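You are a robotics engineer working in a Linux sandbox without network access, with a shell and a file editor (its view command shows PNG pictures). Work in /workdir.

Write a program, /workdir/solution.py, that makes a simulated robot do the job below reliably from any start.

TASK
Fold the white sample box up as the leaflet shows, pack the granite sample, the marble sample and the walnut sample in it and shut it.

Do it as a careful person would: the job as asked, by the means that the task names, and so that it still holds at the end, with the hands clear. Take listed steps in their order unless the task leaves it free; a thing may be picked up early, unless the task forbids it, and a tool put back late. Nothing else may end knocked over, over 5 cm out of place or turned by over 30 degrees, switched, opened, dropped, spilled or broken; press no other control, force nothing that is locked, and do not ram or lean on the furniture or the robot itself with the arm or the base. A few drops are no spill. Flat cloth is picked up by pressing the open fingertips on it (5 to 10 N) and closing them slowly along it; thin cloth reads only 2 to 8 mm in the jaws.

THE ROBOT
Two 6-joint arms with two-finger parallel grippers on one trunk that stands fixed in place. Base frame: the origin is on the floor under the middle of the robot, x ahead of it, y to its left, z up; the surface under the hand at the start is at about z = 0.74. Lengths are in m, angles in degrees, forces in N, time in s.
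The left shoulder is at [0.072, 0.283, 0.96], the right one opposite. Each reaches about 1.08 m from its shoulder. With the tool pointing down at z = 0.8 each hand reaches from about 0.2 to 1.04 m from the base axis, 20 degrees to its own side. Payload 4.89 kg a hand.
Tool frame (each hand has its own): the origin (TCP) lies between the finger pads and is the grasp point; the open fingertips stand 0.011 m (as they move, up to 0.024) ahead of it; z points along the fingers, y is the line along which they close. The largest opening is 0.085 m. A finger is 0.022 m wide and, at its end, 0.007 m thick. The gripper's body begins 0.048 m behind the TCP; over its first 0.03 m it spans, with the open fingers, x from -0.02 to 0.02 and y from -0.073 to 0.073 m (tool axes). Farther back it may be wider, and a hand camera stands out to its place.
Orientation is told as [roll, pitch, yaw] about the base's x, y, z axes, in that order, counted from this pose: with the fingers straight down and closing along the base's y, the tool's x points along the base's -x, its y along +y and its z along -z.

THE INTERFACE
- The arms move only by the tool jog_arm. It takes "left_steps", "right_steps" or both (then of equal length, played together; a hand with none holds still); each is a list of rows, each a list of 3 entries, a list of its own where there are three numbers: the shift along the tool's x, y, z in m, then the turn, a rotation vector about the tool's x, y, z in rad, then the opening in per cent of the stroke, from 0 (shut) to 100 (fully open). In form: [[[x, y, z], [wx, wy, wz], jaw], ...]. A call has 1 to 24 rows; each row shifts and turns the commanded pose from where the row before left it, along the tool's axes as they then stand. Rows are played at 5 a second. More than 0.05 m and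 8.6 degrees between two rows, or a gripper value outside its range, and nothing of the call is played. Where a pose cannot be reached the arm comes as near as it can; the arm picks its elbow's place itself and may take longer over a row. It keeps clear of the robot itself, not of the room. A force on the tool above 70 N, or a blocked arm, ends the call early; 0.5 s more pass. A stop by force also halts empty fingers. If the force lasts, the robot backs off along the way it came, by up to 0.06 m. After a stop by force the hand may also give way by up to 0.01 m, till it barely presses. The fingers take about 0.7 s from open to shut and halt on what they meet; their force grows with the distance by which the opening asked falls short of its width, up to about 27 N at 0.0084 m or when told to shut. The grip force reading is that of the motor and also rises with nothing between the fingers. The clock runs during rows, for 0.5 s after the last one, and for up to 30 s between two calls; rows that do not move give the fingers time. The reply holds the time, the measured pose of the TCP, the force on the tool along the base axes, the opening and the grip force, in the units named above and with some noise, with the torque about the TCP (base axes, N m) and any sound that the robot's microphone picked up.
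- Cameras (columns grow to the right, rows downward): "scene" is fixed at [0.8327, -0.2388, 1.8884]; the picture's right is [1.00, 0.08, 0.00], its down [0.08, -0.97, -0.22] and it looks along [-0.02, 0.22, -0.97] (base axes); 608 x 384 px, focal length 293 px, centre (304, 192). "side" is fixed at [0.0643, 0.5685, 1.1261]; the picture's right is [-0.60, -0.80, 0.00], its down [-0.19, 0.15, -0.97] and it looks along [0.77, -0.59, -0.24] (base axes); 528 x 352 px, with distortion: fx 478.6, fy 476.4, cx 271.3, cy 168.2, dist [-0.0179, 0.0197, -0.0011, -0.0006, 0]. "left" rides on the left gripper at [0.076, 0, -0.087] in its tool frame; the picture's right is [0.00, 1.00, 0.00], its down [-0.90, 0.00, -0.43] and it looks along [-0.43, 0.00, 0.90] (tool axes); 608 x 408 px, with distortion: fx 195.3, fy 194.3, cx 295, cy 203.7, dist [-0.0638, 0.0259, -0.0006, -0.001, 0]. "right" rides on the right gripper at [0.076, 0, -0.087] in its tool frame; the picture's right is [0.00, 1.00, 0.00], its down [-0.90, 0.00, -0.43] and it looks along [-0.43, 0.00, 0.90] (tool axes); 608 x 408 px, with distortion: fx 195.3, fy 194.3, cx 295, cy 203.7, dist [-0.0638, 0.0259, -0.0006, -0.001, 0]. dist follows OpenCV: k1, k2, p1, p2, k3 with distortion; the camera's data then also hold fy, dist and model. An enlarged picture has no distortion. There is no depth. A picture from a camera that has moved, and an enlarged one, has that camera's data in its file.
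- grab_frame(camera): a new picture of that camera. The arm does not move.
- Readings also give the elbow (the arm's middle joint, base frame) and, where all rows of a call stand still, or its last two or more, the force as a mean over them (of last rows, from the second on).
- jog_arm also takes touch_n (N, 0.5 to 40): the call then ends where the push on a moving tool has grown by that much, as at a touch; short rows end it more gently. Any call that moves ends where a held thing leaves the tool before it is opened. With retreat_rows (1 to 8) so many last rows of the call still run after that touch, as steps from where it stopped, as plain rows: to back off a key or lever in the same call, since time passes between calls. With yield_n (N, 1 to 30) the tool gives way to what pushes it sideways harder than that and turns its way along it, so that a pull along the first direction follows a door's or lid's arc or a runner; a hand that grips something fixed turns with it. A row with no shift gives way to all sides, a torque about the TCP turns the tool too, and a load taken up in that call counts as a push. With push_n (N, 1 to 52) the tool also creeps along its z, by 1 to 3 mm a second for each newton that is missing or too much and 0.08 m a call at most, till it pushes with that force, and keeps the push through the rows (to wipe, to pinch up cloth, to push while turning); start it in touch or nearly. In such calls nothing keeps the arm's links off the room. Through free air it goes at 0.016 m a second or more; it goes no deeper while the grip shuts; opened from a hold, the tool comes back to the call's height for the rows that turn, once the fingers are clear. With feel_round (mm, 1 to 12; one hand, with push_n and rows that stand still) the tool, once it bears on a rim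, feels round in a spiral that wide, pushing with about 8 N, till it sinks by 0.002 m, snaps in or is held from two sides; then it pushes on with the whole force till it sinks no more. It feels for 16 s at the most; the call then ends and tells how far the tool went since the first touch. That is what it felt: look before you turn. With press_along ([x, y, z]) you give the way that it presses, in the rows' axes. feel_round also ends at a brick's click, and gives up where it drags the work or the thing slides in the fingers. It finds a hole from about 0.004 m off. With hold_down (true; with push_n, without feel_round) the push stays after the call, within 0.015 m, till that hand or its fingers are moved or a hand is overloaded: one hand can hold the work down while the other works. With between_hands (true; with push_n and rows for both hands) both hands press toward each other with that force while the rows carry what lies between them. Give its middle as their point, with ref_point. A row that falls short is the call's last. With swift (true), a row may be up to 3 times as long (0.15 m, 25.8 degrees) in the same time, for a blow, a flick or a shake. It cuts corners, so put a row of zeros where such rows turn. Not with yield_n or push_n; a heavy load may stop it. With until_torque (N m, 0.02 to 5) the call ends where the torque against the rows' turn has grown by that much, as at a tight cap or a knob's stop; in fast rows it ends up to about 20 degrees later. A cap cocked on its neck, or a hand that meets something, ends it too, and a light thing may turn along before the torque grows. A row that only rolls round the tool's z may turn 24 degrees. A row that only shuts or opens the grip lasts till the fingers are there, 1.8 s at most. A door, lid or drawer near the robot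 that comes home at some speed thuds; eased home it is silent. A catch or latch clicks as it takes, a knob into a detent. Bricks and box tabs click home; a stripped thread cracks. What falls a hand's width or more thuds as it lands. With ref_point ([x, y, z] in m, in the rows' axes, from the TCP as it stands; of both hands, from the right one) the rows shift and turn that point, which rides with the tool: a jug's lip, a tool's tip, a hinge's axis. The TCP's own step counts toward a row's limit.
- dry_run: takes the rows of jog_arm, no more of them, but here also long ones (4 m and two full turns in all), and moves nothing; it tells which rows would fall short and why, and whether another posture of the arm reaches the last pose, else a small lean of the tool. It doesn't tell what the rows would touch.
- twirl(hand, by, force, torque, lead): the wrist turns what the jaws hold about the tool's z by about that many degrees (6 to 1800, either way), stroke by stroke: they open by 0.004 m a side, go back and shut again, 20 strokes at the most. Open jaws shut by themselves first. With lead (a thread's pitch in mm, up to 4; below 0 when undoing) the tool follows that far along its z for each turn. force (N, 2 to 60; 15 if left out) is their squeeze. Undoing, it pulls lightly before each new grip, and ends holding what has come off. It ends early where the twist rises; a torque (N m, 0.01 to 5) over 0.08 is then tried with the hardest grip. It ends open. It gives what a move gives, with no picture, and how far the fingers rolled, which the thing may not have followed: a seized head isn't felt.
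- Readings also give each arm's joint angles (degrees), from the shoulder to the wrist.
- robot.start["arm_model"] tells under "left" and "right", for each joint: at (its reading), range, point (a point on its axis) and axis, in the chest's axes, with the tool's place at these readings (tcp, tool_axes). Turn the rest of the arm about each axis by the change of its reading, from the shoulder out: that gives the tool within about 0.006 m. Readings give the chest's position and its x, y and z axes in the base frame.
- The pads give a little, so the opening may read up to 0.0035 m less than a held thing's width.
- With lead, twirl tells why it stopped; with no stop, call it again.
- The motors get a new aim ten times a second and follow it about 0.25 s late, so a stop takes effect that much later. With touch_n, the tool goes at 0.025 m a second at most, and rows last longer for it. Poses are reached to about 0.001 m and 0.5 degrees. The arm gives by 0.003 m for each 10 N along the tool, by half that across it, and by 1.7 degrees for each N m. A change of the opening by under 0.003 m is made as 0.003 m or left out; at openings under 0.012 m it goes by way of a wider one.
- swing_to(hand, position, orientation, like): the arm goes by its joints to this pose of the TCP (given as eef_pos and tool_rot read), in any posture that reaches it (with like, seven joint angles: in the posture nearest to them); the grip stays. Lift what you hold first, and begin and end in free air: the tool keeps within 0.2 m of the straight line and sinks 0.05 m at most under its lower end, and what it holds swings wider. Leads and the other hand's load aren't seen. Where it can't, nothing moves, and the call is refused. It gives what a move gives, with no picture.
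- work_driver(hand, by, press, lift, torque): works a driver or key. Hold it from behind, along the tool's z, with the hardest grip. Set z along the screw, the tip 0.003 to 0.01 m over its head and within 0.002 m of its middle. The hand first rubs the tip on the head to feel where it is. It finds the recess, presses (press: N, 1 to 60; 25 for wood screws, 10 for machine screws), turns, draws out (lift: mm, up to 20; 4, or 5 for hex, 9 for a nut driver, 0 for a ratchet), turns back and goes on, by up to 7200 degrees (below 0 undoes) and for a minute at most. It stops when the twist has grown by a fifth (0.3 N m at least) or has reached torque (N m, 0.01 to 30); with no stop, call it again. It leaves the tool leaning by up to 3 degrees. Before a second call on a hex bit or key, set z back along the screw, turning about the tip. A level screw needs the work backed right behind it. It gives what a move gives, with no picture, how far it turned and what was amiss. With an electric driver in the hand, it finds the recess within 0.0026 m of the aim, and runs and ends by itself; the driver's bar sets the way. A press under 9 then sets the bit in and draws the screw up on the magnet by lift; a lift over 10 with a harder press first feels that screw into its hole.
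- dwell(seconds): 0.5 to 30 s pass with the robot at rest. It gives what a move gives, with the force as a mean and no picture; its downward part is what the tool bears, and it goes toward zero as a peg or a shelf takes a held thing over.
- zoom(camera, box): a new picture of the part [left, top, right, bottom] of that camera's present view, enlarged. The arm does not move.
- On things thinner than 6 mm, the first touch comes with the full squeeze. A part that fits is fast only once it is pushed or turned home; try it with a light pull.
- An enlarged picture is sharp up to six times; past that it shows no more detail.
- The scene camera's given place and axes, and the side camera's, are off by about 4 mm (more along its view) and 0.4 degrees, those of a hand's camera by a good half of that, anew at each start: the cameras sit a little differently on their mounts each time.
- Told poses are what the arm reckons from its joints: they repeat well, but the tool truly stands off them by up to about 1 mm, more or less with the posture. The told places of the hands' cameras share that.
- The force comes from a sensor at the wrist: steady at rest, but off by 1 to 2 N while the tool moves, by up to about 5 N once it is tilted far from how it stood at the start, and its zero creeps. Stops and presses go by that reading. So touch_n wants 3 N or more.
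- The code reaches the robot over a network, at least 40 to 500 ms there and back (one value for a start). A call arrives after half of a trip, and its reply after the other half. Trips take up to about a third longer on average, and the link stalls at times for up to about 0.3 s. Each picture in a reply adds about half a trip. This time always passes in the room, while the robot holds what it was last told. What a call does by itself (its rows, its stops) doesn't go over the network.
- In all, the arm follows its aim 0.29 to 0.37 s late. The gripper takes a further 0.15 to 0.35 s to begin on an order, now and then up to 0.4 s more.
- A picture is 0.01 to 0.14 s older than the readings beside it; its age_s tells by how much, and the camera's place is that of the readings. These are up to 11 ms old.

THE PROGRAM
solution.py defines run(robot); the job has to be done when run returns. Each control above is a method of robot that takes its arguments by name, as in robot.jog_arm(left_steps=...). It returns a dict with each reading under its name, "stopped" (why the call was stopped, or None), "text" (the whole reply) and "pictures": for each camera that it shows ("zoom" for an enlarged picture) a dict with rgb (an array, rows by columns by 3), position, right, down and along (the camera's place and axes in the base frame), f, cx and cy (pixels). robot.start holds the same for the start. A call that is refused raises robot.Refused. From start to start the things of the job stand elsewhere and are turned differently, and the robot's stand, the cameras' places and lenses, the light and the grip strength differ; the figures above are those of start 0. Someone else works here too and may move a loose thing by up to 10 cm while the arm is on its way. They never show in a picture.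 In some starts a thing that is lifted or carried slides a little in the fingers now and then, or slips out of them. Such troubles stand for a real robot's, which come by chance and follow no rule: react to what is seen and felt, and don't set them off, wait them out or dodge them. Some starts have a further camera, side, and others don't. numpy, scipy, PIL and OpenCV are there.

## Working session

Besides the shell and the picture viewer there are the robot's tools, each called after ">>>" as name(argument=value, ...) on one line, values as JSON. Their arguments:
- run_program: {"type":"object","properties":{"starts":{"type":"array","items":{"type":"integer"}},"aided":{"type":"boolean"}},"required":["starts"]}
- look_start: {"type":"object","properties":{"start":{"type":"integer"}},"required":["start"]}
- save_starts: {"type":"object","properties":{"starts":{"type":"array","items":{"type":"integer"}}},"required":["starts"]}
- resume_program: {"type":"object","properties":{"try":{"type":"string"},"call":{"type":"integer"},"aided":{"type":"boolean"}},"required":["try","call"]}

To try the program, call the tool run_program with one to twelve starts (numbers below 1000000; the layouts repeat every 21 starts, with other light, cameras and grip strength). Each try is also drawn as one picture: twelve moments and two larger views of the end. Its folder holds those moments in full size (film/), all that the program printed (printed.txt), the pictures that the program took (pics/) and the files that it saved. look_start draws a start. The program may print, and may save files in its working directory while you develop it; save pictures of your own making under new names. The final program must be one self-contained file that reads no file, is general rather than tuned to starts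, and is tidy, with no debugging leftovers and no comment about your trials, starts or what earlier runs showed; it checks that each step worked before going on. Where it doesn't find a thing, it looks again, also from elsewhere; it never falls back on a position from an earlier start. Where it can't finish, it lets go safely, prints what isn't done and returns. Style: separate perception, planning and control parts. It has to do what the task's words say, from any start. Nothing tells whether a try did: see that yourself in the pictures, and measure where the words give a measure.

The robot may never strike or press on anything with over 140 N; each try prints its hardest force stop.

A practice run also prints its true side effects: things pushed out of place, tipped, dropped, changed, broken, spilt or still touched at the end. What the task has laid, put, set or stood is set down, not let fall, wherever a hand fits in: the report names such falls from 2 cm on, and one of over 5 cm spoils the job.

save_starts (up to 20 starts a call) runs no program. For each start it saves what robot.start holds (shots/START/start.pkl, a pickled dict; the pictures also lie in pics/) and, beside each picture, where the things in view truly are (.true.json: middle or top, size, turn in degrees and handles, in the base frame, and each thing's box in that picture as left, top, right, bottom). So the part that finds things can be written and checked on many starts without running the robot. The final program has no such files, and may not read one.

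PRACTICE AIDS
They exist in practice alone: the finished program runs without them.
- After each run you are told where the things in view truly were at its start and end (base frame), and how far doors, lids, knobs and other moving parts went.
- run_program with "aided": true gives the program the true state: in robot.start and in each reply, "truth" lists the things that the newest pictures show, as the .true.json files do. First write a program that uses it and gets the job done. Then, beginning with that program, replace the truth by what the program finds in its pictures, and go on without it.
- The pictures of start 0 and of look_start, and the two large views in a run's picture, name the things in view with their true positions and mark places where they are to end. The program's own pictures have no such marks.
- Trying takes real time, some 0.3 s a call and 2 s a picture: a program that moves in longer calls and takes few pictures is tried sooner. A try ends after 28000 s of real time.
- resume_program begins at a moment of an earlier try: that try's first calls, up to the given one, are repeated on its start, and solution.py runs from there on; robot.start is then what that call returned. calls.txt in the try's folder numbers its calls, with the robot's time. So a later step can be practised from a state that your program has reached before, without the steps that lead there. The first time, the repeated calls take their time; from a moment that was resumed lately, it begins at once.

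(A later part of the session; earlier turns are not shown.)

```bash
cd /workdir && cat fake.py src/dev_log.py src/dev_spy.py /tmp/b.py; ls runs | tail -20
```

```text
import sys,os,pickle,json,glob
os.chdir('/tmp'); L={}; exec(open('/workdir/lib1.py').read(),L)
exec(''.join(open(f).read() for f in sorted(glob.glob('/workdir/src/[1-5]_*.py'))))
np.set_printoptions(precision=0,suppress=True,linewidth=200)
class Fake:
    Refused=KeyError
    def __init__(s,n):
        s.start=pickle.load(open(f'/workdir/shots/{n}/start.pkl','rb')); s.arm={h:L['Arm'](s.start,h) for h in HANDS}; s.q={h:s.arm[h].q0.copy() for h in HANDS}
        s.T={h:L['T4'](L['toR'](s.start[h+'_tool_rot']),s.start[h+'_eef_pos']) for h in HANDS}; s.w={h:.085 for h in HANDS}; s.t=0; s.calls=0; s.bad=set(); s.touch=False; s.ext={}
    def where(s):
        f=sys._getframe(); o=[]
        while f:
            if isinstance(f.f_locals.get('self'),Job): o.append(f'{f.f_code.co_name}:{f.f_lineno}')
            f=f.f_back
        return o[:2]
    def play(s,kw,dry=False):
        bad=False
        for h in HANDS:
            T,q=s.T[h],s.q[h]
            for r in kw.get(h+'_steps',[]):
                if not dry: assert norm(r[0])<=.0501 and norm(r[1])<=np.radians(8.6),r
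                for k in range(n:=8 if dry else 1):
                    Q=T@L['T4'](Rotation.from_rotvec(np.array(r[1])*(k+1)/n).as_matrix(),np.array(r[0])*(k+1)/n); q1,e=s.arm[h].ik(Q,q); jump=np.abs(q1-q).max(); q=q1
                    if e>0.001 or (jump>30 and not dry) or q[2]<8:
                        bad=True
                        if not dry and (k_:=(h,str(s.where()))) not in s.bad: s.bad.add(k_); print('  BAD',k_,round(e*1000),q,Q[:3,3]*1000)
                T=Q
                if not dry: s.w[h]=r[2]*.00085; s.t+=.2
            if not dry: s.T[h],s.q[h]=T,q
        return bad
    def reply(s,stopped=None):
        r=dict(text='',stopped=stopped,time=s.t)
        for h in HANDS: r.update({h+'_eef_pos':s.T[h][:3,3],h+'_tool_rot':L['toRPY'](s.T[h][:3,:3]),h+'_gripper_width':s.w[h],h+'_contact_force':[0,0,5]})
        return r
    def jog_arm(s,**kw):
        s.play(kw); s.t+=.7; s.calls+=1; r=s.reply('touch' if kw.get('touch_n')==5 else None)
        if kw.get('touch_n')==5:
            for h in HANDS:
                if h+'_steps' in kw: s.T[h][2,3]+=.008
            r=s.reply('touch')
        r['text']='heard: click'; return r
    def dry_run(s,**kw): return dict(text='short' if s.play(kw,True) else '')
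    def dwell(s,seconds): s.t+=seconds; return s.reply()
class World:
    def __init__(s,n):
        s.T={}
        for f in glob.glob(f'/workdir/shots/{n}/pics/*.true.json'): s.T.update({t['name']:t for t in json.load(open(f))['things']})
        s.S={n:np.array([*(1000*np.array(s.T[n+' sample']['centre'][:2])),s.T[n+' sample']['yaw']+90]) for n in SAMPLES}; s.n=0
def find_edge(*a): return Edge(float(os.environ.get('EDGE',650 if n in (4,5,19) else 600)),0.)
def find_blank(v): b=W.T['white sample box']; return Box([1000*b['centre'][0],1000*b['centre'][1],b['yaw']%360])
def calibrate(v,b): return b
def find_samples(*a): return {n:p for n,p in W.S.items() if n not in j.packed}
def sample_shift(*a): return 0
def fit_box(v,g,f): return g.moved(g.place+eval(os.environ.get('ERR','0'))) if g.angles['side_r']<1 and g.place[0]<700 else g
def picture(s,h): W.n+=1
Job.picture=picture
def grasp(s,h,a,b): s.set_opening(h,0)
Rig.grasp=grasp
_slide=Job.slide_sample
def slide(s,name):
    w=next(slides(s.samples[name],s.obstacles(name),s.edge),None); print('  slide',name,s.samples[name],w); _slide(s,name); W.S[name]=W.S[name]+w
Job.slide_sample=slide
_route=route_blank
def route_blank(box,goal,S,edge):
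    r=_route(box,goal,S,edge); ob=np.vstack([sample_outline(p) for p in S]); print('  route',len(r),'clear',round(clearance(footprint(box),ob)),round(min(clearance(footprint(box.moved(p)),ob) for p in r))); return r
if __name__=='__main__':
    for n in map(int,sys.argv[2:]):
        r=Fake(n); W=World(n); j=Job(r); print('start',n)
        st=j.steps()
        if sys.argv[1]=='ends':
            def jump():
                j.bring_to_edge(folding_place(j.samples.values(),j.edge)); j.box=Box([730,-180,90],dict.fromkeys(CREASES,88)).folded(back=30,lid=3)
            st=[st[0],('x',jump,None)]+st[7:10]; j.steps=lambda:st
        if sys.argv[1]=='views':
            def views():
                for p in table_views(): j.look(p)
                j.park('right')
                for p in sample_views(): j.look({'left':p})
                for t in ([850,-60,740],[850,-340,740],[665,-310,740],[665,-250,740],[600,-180,780]):
                    for k,p in enumerate(box_views(np.array(t))): r.bad=set(); print(t,k); j.look(p)
                j.box=Box([700,-200,165],dict(side_r=85,side_l=85)); j.edge=Edge(600,0); j.slide_tray(np.array([665,-250,180.]),(5,5,5))
            j.steps=lambda:[('v',views,None)]
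        j.run()
        print('  t',round(r.t),'calls',r.calls,'pics',W.n)


# ================= dev only
import pickle, traceback, time as _time
np.set_printoptions(precision=1, suppress=True, linewidth=200)
_TR = open('trace.txt', 'w'); _LOG = open('log.txt', 'w'); _print = print
def print(*a, **k):
    _print(*a, **k, file=_LOG); _LOG.flush()
_NAMES = {'right side':'side_r','left side':'side_l','right front ear':'ear_fr','left front ear':'ear_fl','right back ear':'ear_br','left back ear':'ear_bl','front wall':'front','wall top':'rim','inner wall':'inner','back wall':'back','lid':'lid','right lid wing':'wing_r','left lid wing':'wing_l','lid flap':'flap'}
class Spy:
    def __init__(s, robot):
        s.r = robot; s.start = robot.start; s.Refused = robot.Refused; s.T = {}; s.n = 0; s.t = 0; s.pics = []; s.take(robot.start); s.shown = {}; s.stamp = {}
    def take(s, r):
        s.t = r.get('time', s.t)
        for t in r.get('truth') or []:
            n = t['name'].replace('white sample box ', ''); s.T[_NAMES.get(n, n)] = dict(t, t=s.t)
        if 'left_eef_pos' in r and r.get('text'):
            for l in r['text'].split('\n'):
                if not l.startswith(('time','left_','right_','chest','left joints allow','right joints allow','taken')) and 'as much as was asked' not in l and 'so far' not in l and 'left the tool' not in l and 'push on the tool had grown' not in l and 'touch' not in l: print('   NOTE', s.n, s.t, l[:170])
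        return r
    def __getattr__(s, k):
        def f(**kw):
            r = getattr(s.r, k)(**kw); s.n += 1; s.take(r)
            if k in ('grab_frame', 'zoom') and kw['camera'] in HANDS:
                p = dict(r['pictures']['zoom' if k == 'zoom' else kw['camera']]); p['png'] = cv2.imencode('.png', p.pop('rgb'))[1]; p['hand'] = kw['camera']; s.pics.append(p)
            if k in ('jog_arm', 'dwell'):
                fr = __import__('sys')._getframe(); w = []
                while fr:
                    if isinstance(fr.f_locals.get('self'), Job): w.append(f'{fr.f_code.co_name}:{fr.f_lineno}')
                    fr = fr.f_back
                _TR.write(f"{s.n} {s.t} {w[:1]} " + ' '.join(f"{h[0]}{'*' if h + '_steps' in kw else ' '} p={1000 * np.array(r[h + '_eef_pos'])} F={np.array(r[h + '_contact_force'])} w={1000 * r[h + '_gripper_width']:.1f}/{r[h + '_grip_force']:.0f}" for h in HANDS) + f" {(r['stopped'] or '')[11:62]}\n"); _TR.flush()
            if k == 'dry_run' and 'short' in r['text']: print('   DRY', r['text'][:150])
            return r
        return f
    def box(s, guess=None):
        b = s.T.get('white sample box')
        if b is None: return None
        c = 1000 * np.array(b['centre']); yaw = b['yaw']; num = den = 0
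        a = {k: s.T[k]['now'] for k in CREASES if k in s.T and s.T[k]['t'] > s.t - 3}
        for k in ('front', 'back', 'side_r', 'side_l'):
            if k in a and 'pivot' in s.T[k]:
                d = 1000 * np.array(s.T[k]['pivot']) - c; num += wrap(bearing(d) - bearing(CREASES[k][2]) - yaw); den += 1
        return Box([c[0], c[1], (yaw + num / (den + 1)) % 360], {**(guess.angles if guess else {}), **a})
    def samples(s):
        return {n: np.array([*(1000 * np.array(s.T[n + ' sample']['centre'][:2])), s.T[n + ' sample']['yaw'] + 90]) for n in SAMPLES if n + ' sample' in s.T}
    def changed(s, b):
        c = {k: v for k, v in b.angles.items() if abs(v - s.shown.get(k, 0)) > 1.5}; s.shown.update(c)
        return ' '.join(f'{k}={v:.0f}' for k, v in c.items())
    def dump(s, kind, **kw):
        with open('data.pkl', 'ab') as f: pickle.dump(dict(kind=kind, n=s.n, pics=s.pics, truth=s.T, t=s.t, **kw), f)
        s.pics = []
FIRST, LAST = 0, 99
def run(robot):
    spy = Spy(robot); job = Job(spy); G = globals(); O = {k: G[k] for k in ('fit_box', 'find_samples', 'calibrate', 'find_edge', 'sample_shift', 'refine')}; Q = [0]
    aided = bool(robot.start.get('truth')); last = {}
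    def tb():
        b = spy.box() if aided else None
        return b
    def refine(*a):
        r = O['refine'](*a); Q[0] = r[2]; return r
    def calibrate(views, blank):
        b = O['calibrate'](views, blank); T = tb()
        print('  blank', b and b.place, f'q{Q[0]:.2f}', 'err', b and T and wrap(b.place - T.place))
        if spy.pics: spy.dump('survey' if len(views) == 2 else 'box', box=T and (T.place, T.angles), samples=spy.samples(), guess=(blank.place, blank.angles), free=())
        return b
    def find_edge(*a):
        e = O['find_edge'](*a); print('  edge', round(e.x, 1), round(e.heading, 1)); return e
    def fit_box(views, guess, free):
        b = O['fit_box'](views, guess, free); T = spy.box(guess) if aided else None
        bad = b and T and {n: f'{b.angles[n]:.0f}/{T.angles[n]:.0f}' for n in CREASES if abs(b.angles[n] - T.angles[n]) > (4 if n in free else 8)}
        print(f'  box {spy.n} t={spy.t}', b and b.place, f'q{Q[0]:.2f}', 'err', b and T and wrap(b.place - T.place), (T or b) and spy.changed(T or b), bad or '', 'TILT %s' % spy.T['white sample box']['tilt'] if aided and spy.T['white sample box']['tilt'] > 1 else '', 'JUMP %s' % wrap(b.place - guess.place) if b and norm((b.place - guess.place)[:2]) > 15 else '')
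        spy.dump('box', guess=(guess.place, guess.angles), free=free, box=T and (T.place, T.angles), samples=spy.samples(), fit=b and (b.place, b.angles)); return b
    def find_samples(views, box, edge):
        S = O['find_samples'](views, box, edge); T = spy.samples()
        print(f'  samples {spy.n}', ' '.join(f"{k[:3]}{p.round()}" + (f" e{wrap(p - T[k], 180).round()}" if k in T else '') for k, p in S.items()), [f'MOVED {k} {wrap(T[k] - last[k], 360).round()}' for k in T if k in last and k not in job.packed and norm((T[k] - last[k])[:2]) > 5] or '')
        last.update(T)
        if spy.pics: spy.dump('samples', box=(box.place, box.angles), samples=T)
        return S
    def sample_shift(view, place):
        s = O['sample_shift'](view, place); print('  shift', s, 'width', job.rig.width('left')); spy.dump('grip', place=place, samples=spy.samples(), width=job.rig.width('left')); return s
    G.update(refine=refine, calibrate=calibrate, find_edge=find_edge, fit_box=fit_box, find_samples=find_samples, sample_shift=sample_shift)
    steps = job.steps()
    def wrapstep(what, step, creases):
        def f():
            print(f'== {what} call {spy.n} t={spy.t}')
            try: return step()
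            except job.troubles as e:
                print('FAULT', spy.n, spy.t, [l.strip().split(', ')[-1][3:] + l.split('line')[1].split(',')[0] for l in traceback.format_exc().split('\n') if ', in ' in l][1:], {h: (job.rig.pose(h)[:3, 3].round(), job.rig.force(h), job.rig.width(h)) for h in HANDS}); raise
        return what, f, creases
    job.steps = lambda: [wrapstep(*s) for s in steps[FIRST:LAST]]
    if FIRST:
        job.edge = Edge(600., 0.); spy.grab_frame(camera='scene'); job.box = spy.box()
        job.samples = {n: p for n, p in spy.samples().items() if np.abs(apply(inv(job.box.pose), [p[0], p[1], 750])[:2]).max() > 100}
        job.packed = [n for n in SAMPLES if n not in job.samples]
        for h, (e, w, t) in CAMERAS.items(): c = job.cameras[h]; c.error, c.white, c.table = np.array(e), np.array(w), np.array(t)
    job.run()
    print('CAMERAS =', {h: tuple(np.round(np.float64(x), 3).tolist() for x in (c.error, c.white, c.table)) for h, c in job.cameras.items() if c.white is not None})
    if aided:
        spy.grab_frame(camera='scene'); b = spy.box()
        print('END t', spy.t, b.place, {k: round(v) for k, v in b.angles.items()}, {n: np.append(apply(inv(b.pose), 1000 * np.array(spy.T[n + ' sample']['centre'])), wrap(p[2] - b.place[2], 180)).round() for n, p in spy.samples().items()})
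import sys; sys.argv=['x']
src=open('/workdir/fake.py').read().split("if __name__")[0]; exec(src)
import io,contextlib
def trial(edge,fn,box):
    global r,j,W,n
    n=5; r=Fake(5); W=World(5); j=Job(r); j.edge=Edge(edge,0); j.box=box; j.park()
    qs=[]; pl=r.play
    def play(kw,dry=False):
        for h in HANDS:
            for row in kw.get(h+'_steps',[]): b=pl({h+'_steps':[row]},dry); qs.append(r.q[h].copy())
    r.play=play
    with contextlib.redirect_stdout(io.StringIO()): fn()
    q=np.array(qs); return 'BAD' if r.bad else f'{q[:,2].min():.0f}..{q[:,2].max():.0f}/{np.abs(q[:,5]).max():.0f}/{np.abs(q[:,4]).min():.0f}'
for hand,lean,flip in (('left',20,-1),('left',30,-1),('left',40,-1),('right',20,1),('right',30,1),('right',10,1),('right',0,1),('right',-15,1)):
    print(hand,lean,flip,[trial(e,lambda:(j.crease_tuck('flap',hand,151,lean,flip,{'back':30,'lid':3}),j.park()),Box([e+130,-180,90],dict(back=36,lid=3))) for e in (560,600,625,650,680)])
def ear(hand,name,camera):
    rig=j.rig; box=j.box; rest=-10
    rig.go(hand, [(ear_pinch(box, name, rest, camera, 70), 38), ear_pinch(box, name, rest, camera, 35)])
    rig.go(hand, [ear_pinch(box, name, angle, camera) for angle in np.linspace(rest, 145, 22)])
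    rig.go(hand, [ear_pinch(box, name, angle, camera) for angle in np.linspace(145, 85, 9)[1:]]); rig.rise(hand,100); j.park()
for hand in HANDS:
  for name in FRONT_EARS:
    for cam in (1,-1): print(hand,name,cam,[trial(e,lambda:ear(hand,name,cam),Box([e+65,-260,180],dict(side_r=85,side_l=87))) for e in (560,600,625,650,680)])
033_start2
034_start7
035_start13
035_start2
035_start7
036_start2
037_start13
038_start2
039_start2
040_start2
041_start2
042_start2
043_start0
043_start1
043_start3
043_start4
043_start5
043_start6
044_start6
045_start6
```

```bash
cd /workdir && time python3 /tmp/b.py; cat runs/043_start6/log.txt | head -60
```

```text
left 20 -1 ['34..145/137/39', '11..143/134/41', 'BAD', 'BAD', 'BAD']
left 30 -1 ['50..146/135/31', '38..144/132/33', '28..142/131/34', '11..141/129/35', 'BAD']
left 40 -1 ['63..147/135/23', '54..145/133/25', '47..143/131/25', '39..141/130/26', '26..139/128/27']
right 20 1 ['BAD', 'BAD', '70..163/94/54', '63..160/93/55', '55..156/93/56']
right 30 1 ['BAD', 'BAD', 'BAD', '70..162/90/46', '62..158/90/47']
right 10 1 ['79..164/109/60', '70..161/105/62', '64..158/103/63', '57..155/101/63', '47..152/100/64']
right 0 1 ['74..158/119/67', '65..155/114/68', '59..153/111/69', '51..151/109/69', '41..149/107/70']
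right -15 1 ['70..153/138/75', '60..151/130/76', '53..149/126/76', '45..148/123/76', '34..145/120/77']
left ear_fr 1 ['BAD', 'BAD', 'BAD', 'BAD', 'BAD']
left ear_fr -1 ['68..125/139/90', '61..123/137/90', '56..122/136/90', '51..121/135/90', '43..120/134/90']
left ear_fl 1 ['35..118/90/90', '16..117/89/90', 'BAD', 'BAD', 'BAD']
left ear_fl -1 ['BAD', 'BAD', 'BAD', 'BAD', 'BAD']
right ear_fr 1 ['BAD', 'BAD', 'BAD', 'BAD', 'BAD']
right ear_fr -1 ['108..120/81/90', '102..117/83/90', '98..115/83/90', '93..114/84/90', '88..112/85/90']
right ear_fl 1 ['78..111/113/90', '70..111/113/90', '64..111/112/90', '57..111/112/90', '48..111/111/90']
right ear_fl -1 ['BAD', 'BAD', 'BAD', 'BAD', 'BAD']
== find the things call 0 t=0.0
  blank [784.6  -7.4 155.4] q0.99 err [-0.4  1.6 -0.1]
  blank [784.3  -8.4 155.4] q0.99 err [-0.7  0.6 -0.1]
  edge 600.3 -0.2
  samples 7 mar[786. 293.   9.] e[ 0.  2. -2.] wal[987. 238.  35.] e[-1. -1. -1.] gra[672. 250. 112.] e[ 0.  2. -1.] 
== raise the side walls call 7 t=8.5
  box 22 t=49.4 [ 672.7 -233.8  179. ] q0.98 err [-0.3  0.2 -0. ]    JUMP [ 8.2 16.2 -0.8]
  box 46 t=136.5 [ 665.9 -249.1  179.6] q0.94 err [-0.1  0.9 -0.1] side_r=84 side_l=87 ear_fr=-4 ear_fl=-12 ear_br=-3 ear_bl=-12   
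== fold the front ears in call 46 t=136.5
  box 73 t=220.0 [ 666.5 -249.6  179.7] q0.91 err [-0.5  0.4 -0.2] ear_fr=85 ear_fl=85   
== roll the front wall over call 73 t=220.0
   NOTE 96 274.1 heard: click, click
   NOTE 96 274.1 stopped in row 4 (right hand): the force on the tool passed its limit at 70 N (the readings are from after the stop); the commanded pose is now the measured one
FAULT 97 275.2 ['roll_front_wall 1194', 'lock_tabs 1209', 'go 930', 'move 926'] {'left': (array([ 627., -153.,  779.]), array([0.7, 3. , 3.7]), 10.4), 'right': (array([ 678., -297.,  770.]), array([-3.2,  0.5,  7.6]), 0.0)}
Trying to roll the front wall over: stopped in row 4 (right hand): the force on the tool passed its limit at 70 N (the readings are from after the stop); the commanded pose is now the measured one.
  box 106 t=295.7 [ 669.2 -251.7  179.8] q0.90 err [0.2 0.3 0. ] side_r=89 side_l=89 ear_fr=90 ear_fl=90 front=89 rim=81 inner=98 {'rim': '50/81', 'inner': '91/98'}  
== roll the front wall over call 106 t=295.7
   NOTE 119 333.9 stopped in row 4 (right hand): the force on the tool passed its limit at 70 N (the readings are from after the stop); the commanded pose is now the measured one
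FAULT 120 335.0 ['roll_front_wall 1194', 'lock_tabs 1209', 'go 930', 'move 926'] {'left': (array([ 632., -156.,  780.]), array([0.5, 2.4, 3.1]), 10.0), 'right': (array([ 680., -296.,  770.]), array([-3.2, -0.5,  7.1]), 0.0)}
Trying to roll the front wall over: stopped in row 4 (right hand): the force on the tool passed its limit at 70 N (the readings are from after the stop); the commanded pose is now the measured one.
  box 129 t=353.6 [ 670.5 -254.5  180.3] q0.91 err [0.5 0.5 0.1] rim=83 inner=96 {'rim': '60/83', 'inner': '88/96'}  
== roll the front wall over call 129 t=353.6
  box 139 t=376.2 [ 664.5 -250.5  179.8] q0.90 err [-0.5 -0.5 -0. ]  {'rim': '59/83', 'inner': '88/96'}  
FAULT 200 482.5 ['roll_front_wall 1200'] {'left': (array([ 624., -153.,  895.]), array([0.4, 0. , 0.5]), 22.0), 'right': (array([ 674., -294.,  881.]), array([-1.7,  0.4,  1.3]), 0.0)}
Trying to roll the front wall over: the tabs did not click home.
  box 209 t=501.0 [ 668.5 -252.5  180.1] q0.91 err [ 0.5  0.5 -0.1] rim=78 inner=101 {'rim': '56/78', 'inner': '88/101'}  
== roll the front wall over call 209 t=501.0
   NOTE 226 544.2 stopped in row 4 (right hand): the force on the tool passed its limit at 70 N (the readings are from after the stop); the commanded pose is now the measured one
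FAULT 227 545.3 ['roll_front_wall 1194', 'lock_tabs 1209', 'go 930', 'move 926'] {'left': (array([ 628., -155.,  775.]), array([0. , 3.8, 3.5]), 9.6), 'right': (array([ 679., -297.,  770.]), array([-2.8, -0.3,  5.1]), 0.0)}
Trying to roll the front wall over: stopped in row 4 (right hand): the force on the tool passed its limit at 70 N (the readings are from after the stop); the commanded pose is now the measured one.
Not done: roll the front wall over; fold the back ears in; raise the back wall; fold the wings and the flap; pack the granite sample; pack the marble sample; pack the walnut sample; shut the box.
CAMERAS = {'left': ([-0.522, -0.287, 0.274, 0.138, -0.008, -0.195], [176.366, 171.224, 168.663], [78.472, 85.015, 79.262]), 'right': ([-1.028, 0.252, 0.022, -0.047, -0.107, 0.088], [151.902, 150.577, 150.937], [67.438, 75.288, 71.033])}
END t 558.5 [ 671. -255.  180.] {'side_r': 89, 'side_l': 0, 'ear_fr': 0, 'ear_fl': 0, 'ear_br': -3, 'ear_bl': -12, 'front': 0, 'rim': 0, 'inner': 0, 'back': 0, 'lid': 0, 'wing_r': 0, 'wing_l': 0, 'flap': 0} {'granite': array([  -1., -503.,   10.,  -67.]), 'marble': array([-115., -546.,   10.,   11.]), 'walnut': array([-317., -494.,   10.,   36.])}
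real	0m9.279s
user	0m8.897s
sys	0m0.190s
```

```bash
cd /workdir && cat runs/043_start0/log.txt; grep -n "lock_tabs" runs/043_start0/trace.txt runs/043_start1/trace.txt runs/043_start3/trace.txt runs/043_start6/trace.txt | cut -c1-220 | head -60
```

```text
== find the things call 0 t=0.0
  blank [ 810.7 -177.5  178. ] q0.99 err [-1.3  0.5 -0. ]
  blank [ 811.  -178.3  178. ] q0.99 err [-1.  -0.3  0. ]
  edge 600.0 -0.2
  samples 7 gra[736. 134. 118.] e[-1.  1.  0.] wal[854. 211. 134.] e[-2.  1.  0.] mar[951. 315.  -4.] e[-1.  1. -1.] 
== raise the side walls call 7 t=8.4
  box 22 t=47.2 [ 668.7 -245.7  180. ] q0.99 err [-1.3  0.3  0.1]    
  box 46 t=133.7 [ 664.5 -250.5  179.9] q0.95 err [-0.5  0.5  0.1] side_r=83 side_l=87 ear_fl=-10 ear_bl=-10   
== fold the front ears in call 46 t=133.7
  box 73 t=215.7 [ 664.8 -250.7  179.9] q0.93 err [-1.2  0.3  0. ] ear_fr=85 ear_fl=85   
== roll the front wall over call 73 t=215.7
   NOTE 90 256.9 heard: click, click
  box 99 t=269.7 [ 667.  -250.9  179.5] q0.82 err [-0.   0.1  0.2] side_r=89 side_l=89 ear_fr=90 ear_fl=90 front=89 rim=81 inner=98   
== fold the back ears in call 99 t=269.7
  box 126 t=350.8 [ 667.3 -250.6  179.6] q0.81 err [-0.7 -0.6 -0.1] ear_br=85 ear_bl=85   
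== raise the back wall call 126 t=350.8
  box 136 t=376.3 [ 728.9 -180.3   90. ] q0.90 err [-0.1 -0.3  0.1]    
  box 155 t=431.3 [ 729.2 -179.9   90.1] q0.87 err [-0.8  0.1  0.1] back=37   
== fold the wings and the flap call 155 t=431.3
  box 175 t=489.6 [ 729.7 -179.4   90. ] q0.88 err [-0.3  0.6  0.2] lid=-3 wing_l=86   
  box 195 t=549.2 [ 730.5 -179.9   90. ] q0.88 err [-0.5  0.1  0.1] wing_r=86   
  box 208 t=592.6 [ 728.1 -179.9   90. ] q0.89 err [0.1 0.1 0.3] front=88 back=33 lid=-1 flap=87   
== pack the granite sample call 208 t=592.6
  samples 211 gra[736. 134. 117.] e[-1.  1. -1.] wal[855. 211. 134.] e[-1.  1.  0.] mar[953. 316.  -3.] e[1. 2. 0.] 
  samples 214 gra[737. 133. 118.] e[-0.  0.  0.] wal[856. 210. 132.] e[-0.  0. -2.] 
FAULT 217 609.1 ['<lambda> 1406', 'pack 1339', 'take_sample 1328', 'grasp 951'] {'left': (array([733., 139., 769.]), array([-0.3,  0.4,  0.4]), 0.0), 'right': (array([ 500., -549., 1052.]), array([-0.6,  0.1, -0.5]), 85.3)}
Trying to pack the granite sample: the left hand missed its grip.
  box 224 t=622.4 [ 728.6 -179.6   90. ] q0.88 err [0.6 0.4 0.3]    
== pack the granite sample call 224 t=622.4
  samples 227 gra[734.  38. 117.] e[ 1. -1.  0.] wal[856. 210. 133.] e[-0.  0. -1.] mar[952. 315.  -2.] e[-0.  1.  1.] ['MOVED granite [ -4. -94.  -1.]']
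  samples 230 gra[733.  38. 116.] e[-0. -1. -1.] wal[852. 205. -12.] e[-4. -5. 34.] 
  shift 0 width 45.199999999999996
FAULT 236 642.2 ['<lambda> 1406', 'pack 1340', 'go 930', 'move 913', 'note 862'] {'left': (array([738., -73., 829.]), array([ 0.3,  0.5, -0.2]), 17.3), 'right': (array([ 501., -549., 1052.]), array([-0.8, -0.2, -1.2]), 85.3)}
Trying to pack the granite sample: the left hand lost what it held.
  box 243 t=656.0 [ 728.5 -179.6   90. ] q0.88 err [0.5 0.4 0.3]    
== pack the granite sample call 243 t=656.0
  samples 246 wal[856. 210. 134.] e[-0.  0.  0.] mar[952. 315.  -4.] e[-0.  1. -1.] gra[736. -32. 132.] e[-1. -2.  0.] ['MOVED granite [  4. -69.  15.]']
  samples 249 gra[736. -30. 130.] e[-1.  0. -2.] 
  shift -2 width 44.699999999999996
FAULT 254 674.1 ['<lambda> 1406', 'pack 1340', 'go 930', 'move 913', 'note 862'] {'left': (array([736., -62., 828.]), array([-0.7,  0.6,  0.1]), 34.5), 'right': (array([ 500., -550., 1050.]), array([-0.4,  0.1, -1.1]), 85.3)}
Trying to pack the granite sample: the left hand lost what it held.
  box 261 t=687.7 [ 728.7 -179.8   90. ] q0.88 err [0.7 0.2 0.2]    
== pack the granite sample call 261 t=687.7
  samples 264 wal[856. 210. 134.] e[-0.  0.  0.] mar[953. 315.  -3.] e[1. 1. 0.] gra[734. -32. 129.] e[-1. -2.  0.] 
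  samples 267 gra[735. -31. 128.] e[-0. -1. -1.] 
  shift 0 width 45.199999999999996
== pack the marble sample call 275 t=713.5
  samples 278 wal[856. 210. 134.] e[-0.  0.  0.] mar[952. 315.  -3.] e[-0.  1.  0.] 
  samples 281 wal[855. 209. 132.] e[-1. -1. -2.] mar[951. 313.  -4.] e[-1. -1. -1.] 
  shift 0 width 45.199999999999996
== pack the walnut sample call 289 t=739.0
  samples 292 wal[856. 210. 134.] e[-0.  0.  0.] 
  samples 295 wal[855. 209. 134.] e[-1. -1.  0.] 
  shift 0 width 44.699999999999996
== shut the box call 303 t=763.5
  box 306 t=766.4 [ 728.7 -179.9   90. ] q0.87 err [-0.3  0.1  0.2] front=89 {'rim': '73/81'}  
  box 323 t=809.6 [ 728.6 -179.5   89.9] q0.92 err [0.6 0.5 0.2] ear_br=89 ear_bl=90 back=89 lid=92 {'rim': '72/81'}  
The samples are packed and the box is shut.
CAMERAS = {'left': ([-0.738, -0.09, -0.807, 0.087, 0.008, -0.083], [180.149, 179.989, 176.034], [83.082, 92.577, 84.625]), 'right': ([-0.228, 0.551, 2.042, 0.04, -0.253, -0.022], [177.005, 172.584, 165.951], [79.244, 86.526, 78.212])}
END t 816.2 [ 728. -180.   90.] {'side_r': 0, 'side_l': 0, 'ear_fr': 0, 'ear_fl': 0, 'ear_br': 0, 'ear_bl': 90, 'front': 0, 'rim': 0, 'inner': 0, 'back': 0, 'lid': 0, 'wing_r': 0, 'wing_l': 0, 'flap': 0} {'granite': array([-35., -28.,  13., -90.]), 'marble': array([ 35., -34.,  13., -90.]), 'walnut': array([-1., 49., 13.,  0.])}
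runs/043_start0/trace.txt:73:83 248.7 ['lock_tabs:1209'] l* p=[ 624.5 -152.9  778.5] F=[ 0.3 -0.8  0. ] w=20.5/27 r  p=[ 676.1 -294.7  768.3] F=[-1.6 -0.7  1.5] w=0.0/17 row 2 (left hand): the held thing left the tool; t
runs/043_start0/trace.txt:74:84 249.8 ['lock_tabs:1209'] l  p=[ 624.4 -152.8  778.5] F=[ 1.9 -0.4 -0.5] w=20.5/26 r* p=[ 676.2 -294.7  767.8] F=[-3.6  2.8 22.3] w=0.0/17 
runs/043_start0/trace.txt:75:85 250.7 ['lock_tabs:1209'] l* p=[ 624.4 -152.8  778.5] F=[ 0.7 -8.3  1.7] w=20.5/27 r  p=[ 676.2 -294.7  767.8] F=[-3.7  2.9 22. ] w=0.0/17 
runs/043_start0/trace.txt:76:86 251.8 ['lock_tabs:1209'] l* p=[ 624.5 -155.8  780. ] F=[-1.6 -6.5  4. ] w=20.0/27 r  p=[ 676.2 -294.5  767.8] F=[-3.2  1.7 22. ] w=0.0/17 
runs/043_start0/trace.txt:77:87 253.0 ['lock_tabs:1209'] l* p=[ 624.8 -159.5  782.3] F=[-6.4  5.4 15.5] w=24.5/26 r  p=[ 676.2 -294.6  767.8] F=[-2.8  2.3 21.6] w=0.0/17 
runs/043_start0/trace.txt:78:88 254.3 ['lock_tabs:1209'] l* p=[ 624.9 -151.3  782.5] F=[-1.1  1.8  8.4] w=9.5/27 r  p=[ 676.3 -294.7  767.8] F=[-3.5  1.3 21.9] w=0.0/16 
runs/043_start0/trace.txt:79:89 255.4 ['lock_tabs:1209'] l* p=[ 625.1 -149.4  781.8] F=[ 0.8 -5.5  4.4] w=13.2/27 r  p=[ 676.4 -294.7  767.8] F=[-3.9  2.  22.4] w=0.0/16 
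runs/043_start0/trace.txt:80:90 256.9 ['lock_tabs:1209'] l* p=[ 625.1 -154.8  780.1] F=[-4.2 14.1 17.1] w=14.0/27 r  p=[ 676.5 -295.2  767.9] F=[-2.3 -1.2 21.2] w=0.0/17 
runs/043_start0/trace.txt:81:91 258.1 ['lock_tabs:1209'] l* p=[ 625.  -152.3  779.5] F=[-2.1  2.6 11.2] w=9.5/27 r  p=[ 676.8 -295.2  767.7] F=[-3.6 -1.3 22.3] w=0.0/17 
runs/043_start1/trace.txt:73:83 262.1 ['lock_tabs:1209'] l* p=[ 628.3 -153.4  778.8] F=[ 3.2 -8.9 -0.1] w=20.5/26 r  p=[ 677.  -296.3  768. ] F=[-3.4  2.  21.3] w=0.0/16 
runs/043_start1/trace.txt:74:84 263.5 ['lock_tabs:1209'] l* p=[ 628.4 -156.1  780.6] F=[ 1.4 -6.6  2.7] w=20.0/26 r  p=[ 676.9 -296.2  768. ] F=[-1.5  3.2 20.4] w=0.0/16 
runs/043_start1/trace.txt:75:85 264.9 ['lock_tabs:1209'] l* p=[ 628.6 -159.9  782.8] F=[-4.3  5.7 14.9] w=24.4/26 r  p=[ 676.9 -296.1  768.1] F=[ 0.2  3.6 19.4] w=0.0/16 
runs/043_start1/trace.txt:76:86 266.4 ['lock_tabs:1209'] l* p=[ 628.5 -152.1  783.6] F=[-1.6  4.4  8.5] w=12.1/25 r  p=[ 677.  -296.2  768.1] F=[-1.2  2.2 20.1] w=0.0/16 
runs/043_start1/trace.txt:77:87 267.8 ['lock_tabs:1209'] l* p=[ 629.3 -156.2  781.9] F=[-5.  15.4 16.7] w=14.3/25 r  p=[ 677.  -297.9  768.1] F=[-1.4 -2.4 18.9] w=0.0/16 
runs/043_start1/trace.txt:78:88 269.3 ['lock_tabs:1209'] l* p=[ 629.3 -152.9  781.6] F=[ 3.4 -2.3  2.1] w=9.7/26 r  p=[ 677.1 -298.   768.1] F=[-2.9 -3.  20.3] w=0.0/16 
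runs/043_start1/trace.txt:79:89 270.5 ['lock_tabs:1209'] l* p=[ 629.  -151.2  781.4] F=[ 5.4 -5.8  0.7] w=13.2/26 r  p=[ 677.1 -297.8  768.1] F=[-2.1 -0.2 20.6] w=0.0/16 
runs/043_start1/trace.txt:80:90 272.2 ['lock_tabs:1209'] l* p=[ 629.2 -156.   779.8] F=[-4.4 15.5 15.3] w=14.1/26 r  p=[ 677.2 -298.   768.1] F=[-0.6 -3.  18.7] w=0.0/16 
runs/043_start1/trace.txt:81:91 273.6 ['lock_tabs:1209'] l* p=[ 629.2 -153.4  779.3] F=[1.5 0.8 6. ] w=9.2/26 r  p=[ 677.3 -298.1  768.1] F=[-2.1 -2.8 20.1] w=0.0/16 
runs/043_start1/trace.txt:82:92 275.1 ['lock_tabs:1209'] l* p=[ 628.5 -150.8  778.8] F=[ 3.6 -5.1 -2.6] w=13.2/26 r  p=[ 677.  -297.3  768. ] F=[-2.8  0.4 20.5] w=0.0/16 
runs/043_start1/trace.txt:83:93 276.7 ['lock_tabs:1209'] l* p=[ 628.6 -155.7  777.9] F=[-3.4 13.4 10.3] w=14.3/26 r  p=[ 677.1 -298.3  768.1] F=[-0.1 -2.6 18.7] w=0.0/16 
runs/043_start1/trace.txt:84:94 278.1 ['lock_tabs:1209'] l* p=[ 628.8 -153.5  778. ] F=[0.2 0.1 4.8] w=9.7/26 r  p=[ 677.2 -298.4  768.1] F=[-1.3 -2.9 19.3] w=0.0/16 
runs/043_start3/trace.txt:71:81 245.5 ['lock_tabs:1209'] l* p=[ 627.5 -154.   777.2] F=[  0.8 -10.7  -1.2] w=21.3/28 r  p=[ 678.4 -295.1  768.4] F=[-1.5  5.9 20.9] w=0.0/19 
runs/043_start3/trace.txt:72:82 246.6 ['lock_tabs:1209'] l* p=[ 627.8 -156.5  778.6] F=[-0.5 -7.5  2.5] w=21.3/29 r  p=[ 678.4 -294.9  768.4] F=[-0.8  7.  20.7] w=0.0/19 
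runs/043_start3/trace.txt:73:83 247.8 ['lock_tabs:1209'] l* p=[ 627.7 -160.2  780.9] F=[-4.7  6.3 15.4] w=25.3/28 r  p=[ 678.4 -294.9  768.4] F=[-0.1  5.8 19.4] w=0.0/19 
runs/043_start3/trace.txt:74:84 249.1 ['lock_tabs:1209'] l* p=[ 628.1 -152.6  781.6] F=[-1.5  0.2  6.7] w=9.7/29 r  p=[ 678.8 -296.2  768.2] F=[-0.7  3.5 19.9] w=0.0/19 
runs/043_start3/trace.txt:75:85 250.2 ['lock_tabs:1209'] l* p=[ 628.1 -151.1  781.3] F=[ 1.  -6.   3.9] w=13.1/29 r  p=[ 678.8 -296.3  768.2] F=[-1.6  3.2 20.7] w=0.0/19 
runs/043_start3/trace.txt:76:86 251.7 ['lock_tabs:1209'] l* p=[ 628.3 -156.5  779.6] F=[-5.2 15.2 16.9] w=14.1/29 r  p=[ 678.8 -297.1  768.3] F=[ 0.6  0.4 19. ] w=0.0/19 
runs/043_start3/trace.txt:77:87 252.9 ['lock_tabs:1209'] l* p=[ 628.3 -153.9  778.9] F=[-1.2  0.3  9.8] w=9.7/28 r  p=[ 678.8 -297.1  768.3] F=[-0.5 -0.9 19.9] w=0.0/19 
runs/043_start3/trace.txt:78:88 254.2 ['lock_tabs:1209'] l* p=[ 627.5 -151.1  778.4] F=[ 3.7 -9.6 -1.7] w=13.1/29 r  p=[ 678.4 -296.1  768.3] F=[-2.1  3.  21.5] w=0.0/18 
runs/043_start3/trace.txt:79:89 255.7 ['lock_tabs:1209'] l* p=[ 627.8 -155.9  777.5] F=[-4.8 13.6 12.5] w=14.4/28 r  p=[ 678.7 -297.   768.2] F=[ 0.1  0.8 19.6] w=0.0/19 
runs/043_start3/trace.txt:80:90 257.0 ['lock_tabs:1209'] l* p=[ 627.7 -153.8  776.6] F=[-2.1  0.   4. ] w=9.7/29 r  p=[ 678.7 -297.1  768.2] F=[-1.3 -0.2 20.7] w=0.0/19 
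runs/043_start6/trace.txt:76:86 257.4 ['lock_tabs:1209'] l* p=[ 627.  -150.7  777.6] F=[ 0.9 -1.   0. ] w=20.8/38 r  p=[ 677.4 -293.6  768.8] F=[-2.9  0.5  5.3] w=0.0/29 row 2 (left hand): the held thing left the tool; t
runs/043_start6/trace.txt:77:87 258.6 ['lock_tabs:1209'] l  p=[ 627.  -150.6  777.6] F=[ 1.  -0.2 -0.2] w=20.8/37 r* p=[ 677.4 -293.6  768.3] F=[-4.2  3.6 21.1] w=0.0/29 
runs/043_start6/trace.txt:78:88 259.5 ['lock_tabs:1209'] l* p=[ 627.1 -150.6  777.7] F=[ 1.9 -7.1  0.4] w=20.4/36 r  p=[ 677.4 -293.6  768.3] F=[-4.3  4.1 21.5] w=0.0/29 
runs/043_start6/trace.txt:79:89 260.6 ['lock_tabs:1209'] l* p=[ 626.9 -153.3  779.5] F=[-2.5 -2.   4.8] w=20.0/35 r  p=[ 677.5 -293.5  768.3] F=[-6.   2.7 21.4] w=0.0/28 
runs/043_start6/trace.txt:80:90 262.5 ['lock_tabs:1209'] l* p=[ 627.5 -157.2  781.8] F=[-5.1  9.3 16.1] w=24.4/38 r  p=[ 677.8 -294.3  768.6] F=[-2.   2.2 19.6] w=0.0/30 
runs/043_start6/trace.txt:81:91 264.9 ['lock_tabs:1209'] l* p=[ 627.9 -149.3  781.4] F=[1.6 3.4 5.5] w=9.6/38 r  p=[ 678.  -294.4  768.6] F=[-4.4  0.  20.7] w=0.0/28 
runs/043_start6/trace.txt:82:92 266.7 ['lock_tabs:1209'] l* p=[ 628.  -147.5  781.3] F=[ 1.6 -2.7  3.1] w=12.8/38 r  p=[ 678.  -294.5  768.6] F=[-2.6  1.5 20.6] w=0.0/29 
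runs/043_start6/trace.txt:83:93 268.8 ['lock_tabs:1209'] l* p=[ 627.8 -154.   779.8] F=[-2.2 13.3 17.8] w=14.0/37 r  p=[ 677.9 -296.5  768.7] F=[-3.  -5.5 21.2] w=0.0/29 
runs/043_start6/trace.txt:84:94 270.8 ['lock_tabs:1209'] l* p=[ 627.7 -151.7  779. ] F=[-0.8  0.7  9.9] w=9.6/32 r  p=[ 678.  -296.5  768.7] F=[-3.  -5.7 20. ] w=0.0/29 
runs/043_start6/trace.txt:85:95 272.7 ['lock_tabs:1209'] l* p=[ 627.  -148.2  778.8] F=[ 2.5 -3.9  0.3] w=12.8/39 r  p=[ 677.7 -294.6  768.6] F=[-5.1  0.5 21.1] w=0.0/29 
runs/043_start6/trace.txt:86:96 274.1 ['lock_tabs:1209'] l* p=[ 627.4 -153.   779.4] F=[0.7 3.  3.7] w=10.4/29 r  p=[ 677.6 -297.3  769.8] F=[-3.2  0.5  7.6] w=0.0/29 row 4 (right hand): the force on the tool passed it
runs/043_start6/trace.txt:87:97 275.2 ['lock_tabs:1209'] l  p=[ 627.9 -152.3  777.6] F=[2.2 0.7 0.4] w=10.0/39 r* p=[ 678.1 -295.7  768.7] F=[-5.1 -4.9 24.5] w=0.0/29 
runs/043_start6/trace.txt:104:116 330.0 ['lock_tabs:1209'] l* p=[ 630.9 -151.2  777.6] F=[ 3.3 -4.4  0. ] w=12.4/38 r  p=[ 679.6 -294.9  768.7] F=[-6.1  2.  22. ] w=0.0/29 
runs/043_start6/trace.txt:105:117 331.1 ['lock_tabs:1209'] l* p=[ 630.9 -152.4  777.7] F=[1.1 2.2 0.3] w=9.2/39 r  p=[ 679.6 -294.9  768.7] F=[-6.   1.3 21.7] w=0.0/29 
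runs/043_start6/trace.txt:106:118 332.5 ['lock_tabs:1209'] l* p=[ 630.6 -150.7  778.4] F=[ 1.9 -6.4 -5.1] w=13.2/39 r  p=[ 679.7 -294.6  768.7] F=[-6.8  2.  22.6] w=0.0/29 
runs/043_start6/trace.txt:107:119 333.9 ['lock_tabs:1209'] l* p=[ 632.  -155.5  779.6] F=[0.5 2.4 3.1] w=10.0/39 r  p=[ 680.  -296.4  769.7] F=[-3.2 -0.5  7.1] w=0.0/29 row 4 (right hand): the force on the tool passed it
runs/043_start6/trace.txt:108:120 335.0 ['lock_tabs:1209'] l  p=[ 631.6 -154.9  778. ] F=[ 2.2  0.6 -0.1] w=10.0/39 r* p=[ 679.7 -296.2  768.8] F=[-4.4 -3.1 25.2] w=0.0/29 
runs/043_start6/trace.txt:133:149 408.9 ['lock_tabs:1209'] l* p=[ 625.2 -149.4  777.9] F=[ 4.  -4.6  0. ] w=12.4/39 r  p=[ 674.9 -294.1  768.5] F=[-5.1  0.1 20.2] w=0.0/29 
runs/043_start6/trace.txt:134:150 410.0 ['lock_tabs:1209'] l* p=[ 625.2 -151.2  777.9] F=[0.4 4.3 3.7] w=9.2/39 r  p=[ 674.8 -294.2  768.5] F=[-4.6 -1.4 19.9] w=0.0/29 
runs/043_start6/trace.txt:135:151 411.3 ['lock_tabs:1209'] l* p=[ 624.9 -149.1  778.1] F=[ 4.2 -6.6 -1.7] w=12.8/38 r  p=[ 674.7 -293.8  768.5] F=[-5.1  2.3 20.7] w=0.0/29 
runs/043_start6/trace.txt:136:152 412.8 ['lock_tabs:1209'] l* p=[ 625.9 -155.   777.1] F=[-0.1 11.8 11.1] w=14.0/39 r  p=[ 674.4 -296.   768.5] F=[-4.4 -4.3 18.8] w=0.0/29 
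runs/043_start6/trace.txt:137:153 414.2 ['lock_tabs:1209'] l* p=[ 625.4 -152.9  776.6] F=[ 3.1 -0.2  2.7] w=9.2/39 r  p=[ 674.5 -296.   768.5] F=[-5.6 -4.9 19.7] w=0.0/29 
runs/043_start6/trace.txt:138:154 415.5 ['lock_tabs:1209'] l* p=[ 624.8 -148.9  776.6] F=[ 2.5 -5.8 -3.9] w=12.8/38 r  p=[ 674.1 -293.4  768.6] F=[-7.1  1.3 21.4] w=0.0/29 
runs/043_start6/trace.txt:139:155 417.0 ['lock_tabs:1209'] l* p=[ 626.  -154.8  775.5] F=[-2.  13.8  9.8] w=14.0/39 r  p=[ 674.8 -296.2  768.7] F=[-3.4 -4.3 18.3] w=0.0/29 
runs/043_start6/trace.txt:140:156 418.3 ['lock_tabs:1209'] l* p=[ 625.6 -153.   775.3] F=[ 2.8 -1.5  3.6] w=9.6/39 r  p=[ 674.8 -296.2  768.7] F=[-4.3 -4.7 19.1] w=0.0/29 
runs/043_start6/trace.txt:141:157 419.6 ['lock_tabs:1209'] l* p=[ 624.5 -148.7  775.5] F=[ 3.9 -7.6 -5.9] w=13.2/39 r  p=[ 674.3 -293.5  768.5] F=[-6.6  1.5 20.8] w=0.0/29 
runs/043_start6/trace.txt:142:158 421.2 ['lock_tabs:1209'] l* p=[ 625.8 -154.5  774.5] F=[-1.3 12.6  7.3] w=14.4/39 r  p=[ 674.8 -296.   768.7] F=[-3.3 -4.9 18.2] w=0.0/28 
runs/043_start6/trace.txt:143:159 422.5 ['lock_tabs:1209'] l* p=[ 625.3 -152.8  774.1] F=[3.3 0.3 0.7] w=9.2/39 r  p=[ 674.9 -295.9  768.7] F=[-4.8 -5.3 19.1] w=0.0/29 
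runs/043_start6/trace.txt:144:160 423.9 ['lock_tabs:1209'] l* p=[ 624.1 -148.7  774.2] F=[ 4.2 -5.3 -7.5] w=13.2/39 r  p=[ 674.1 -293.2  768.5] F=[-6.2  2.4 20.5] w=0.0/29 
```

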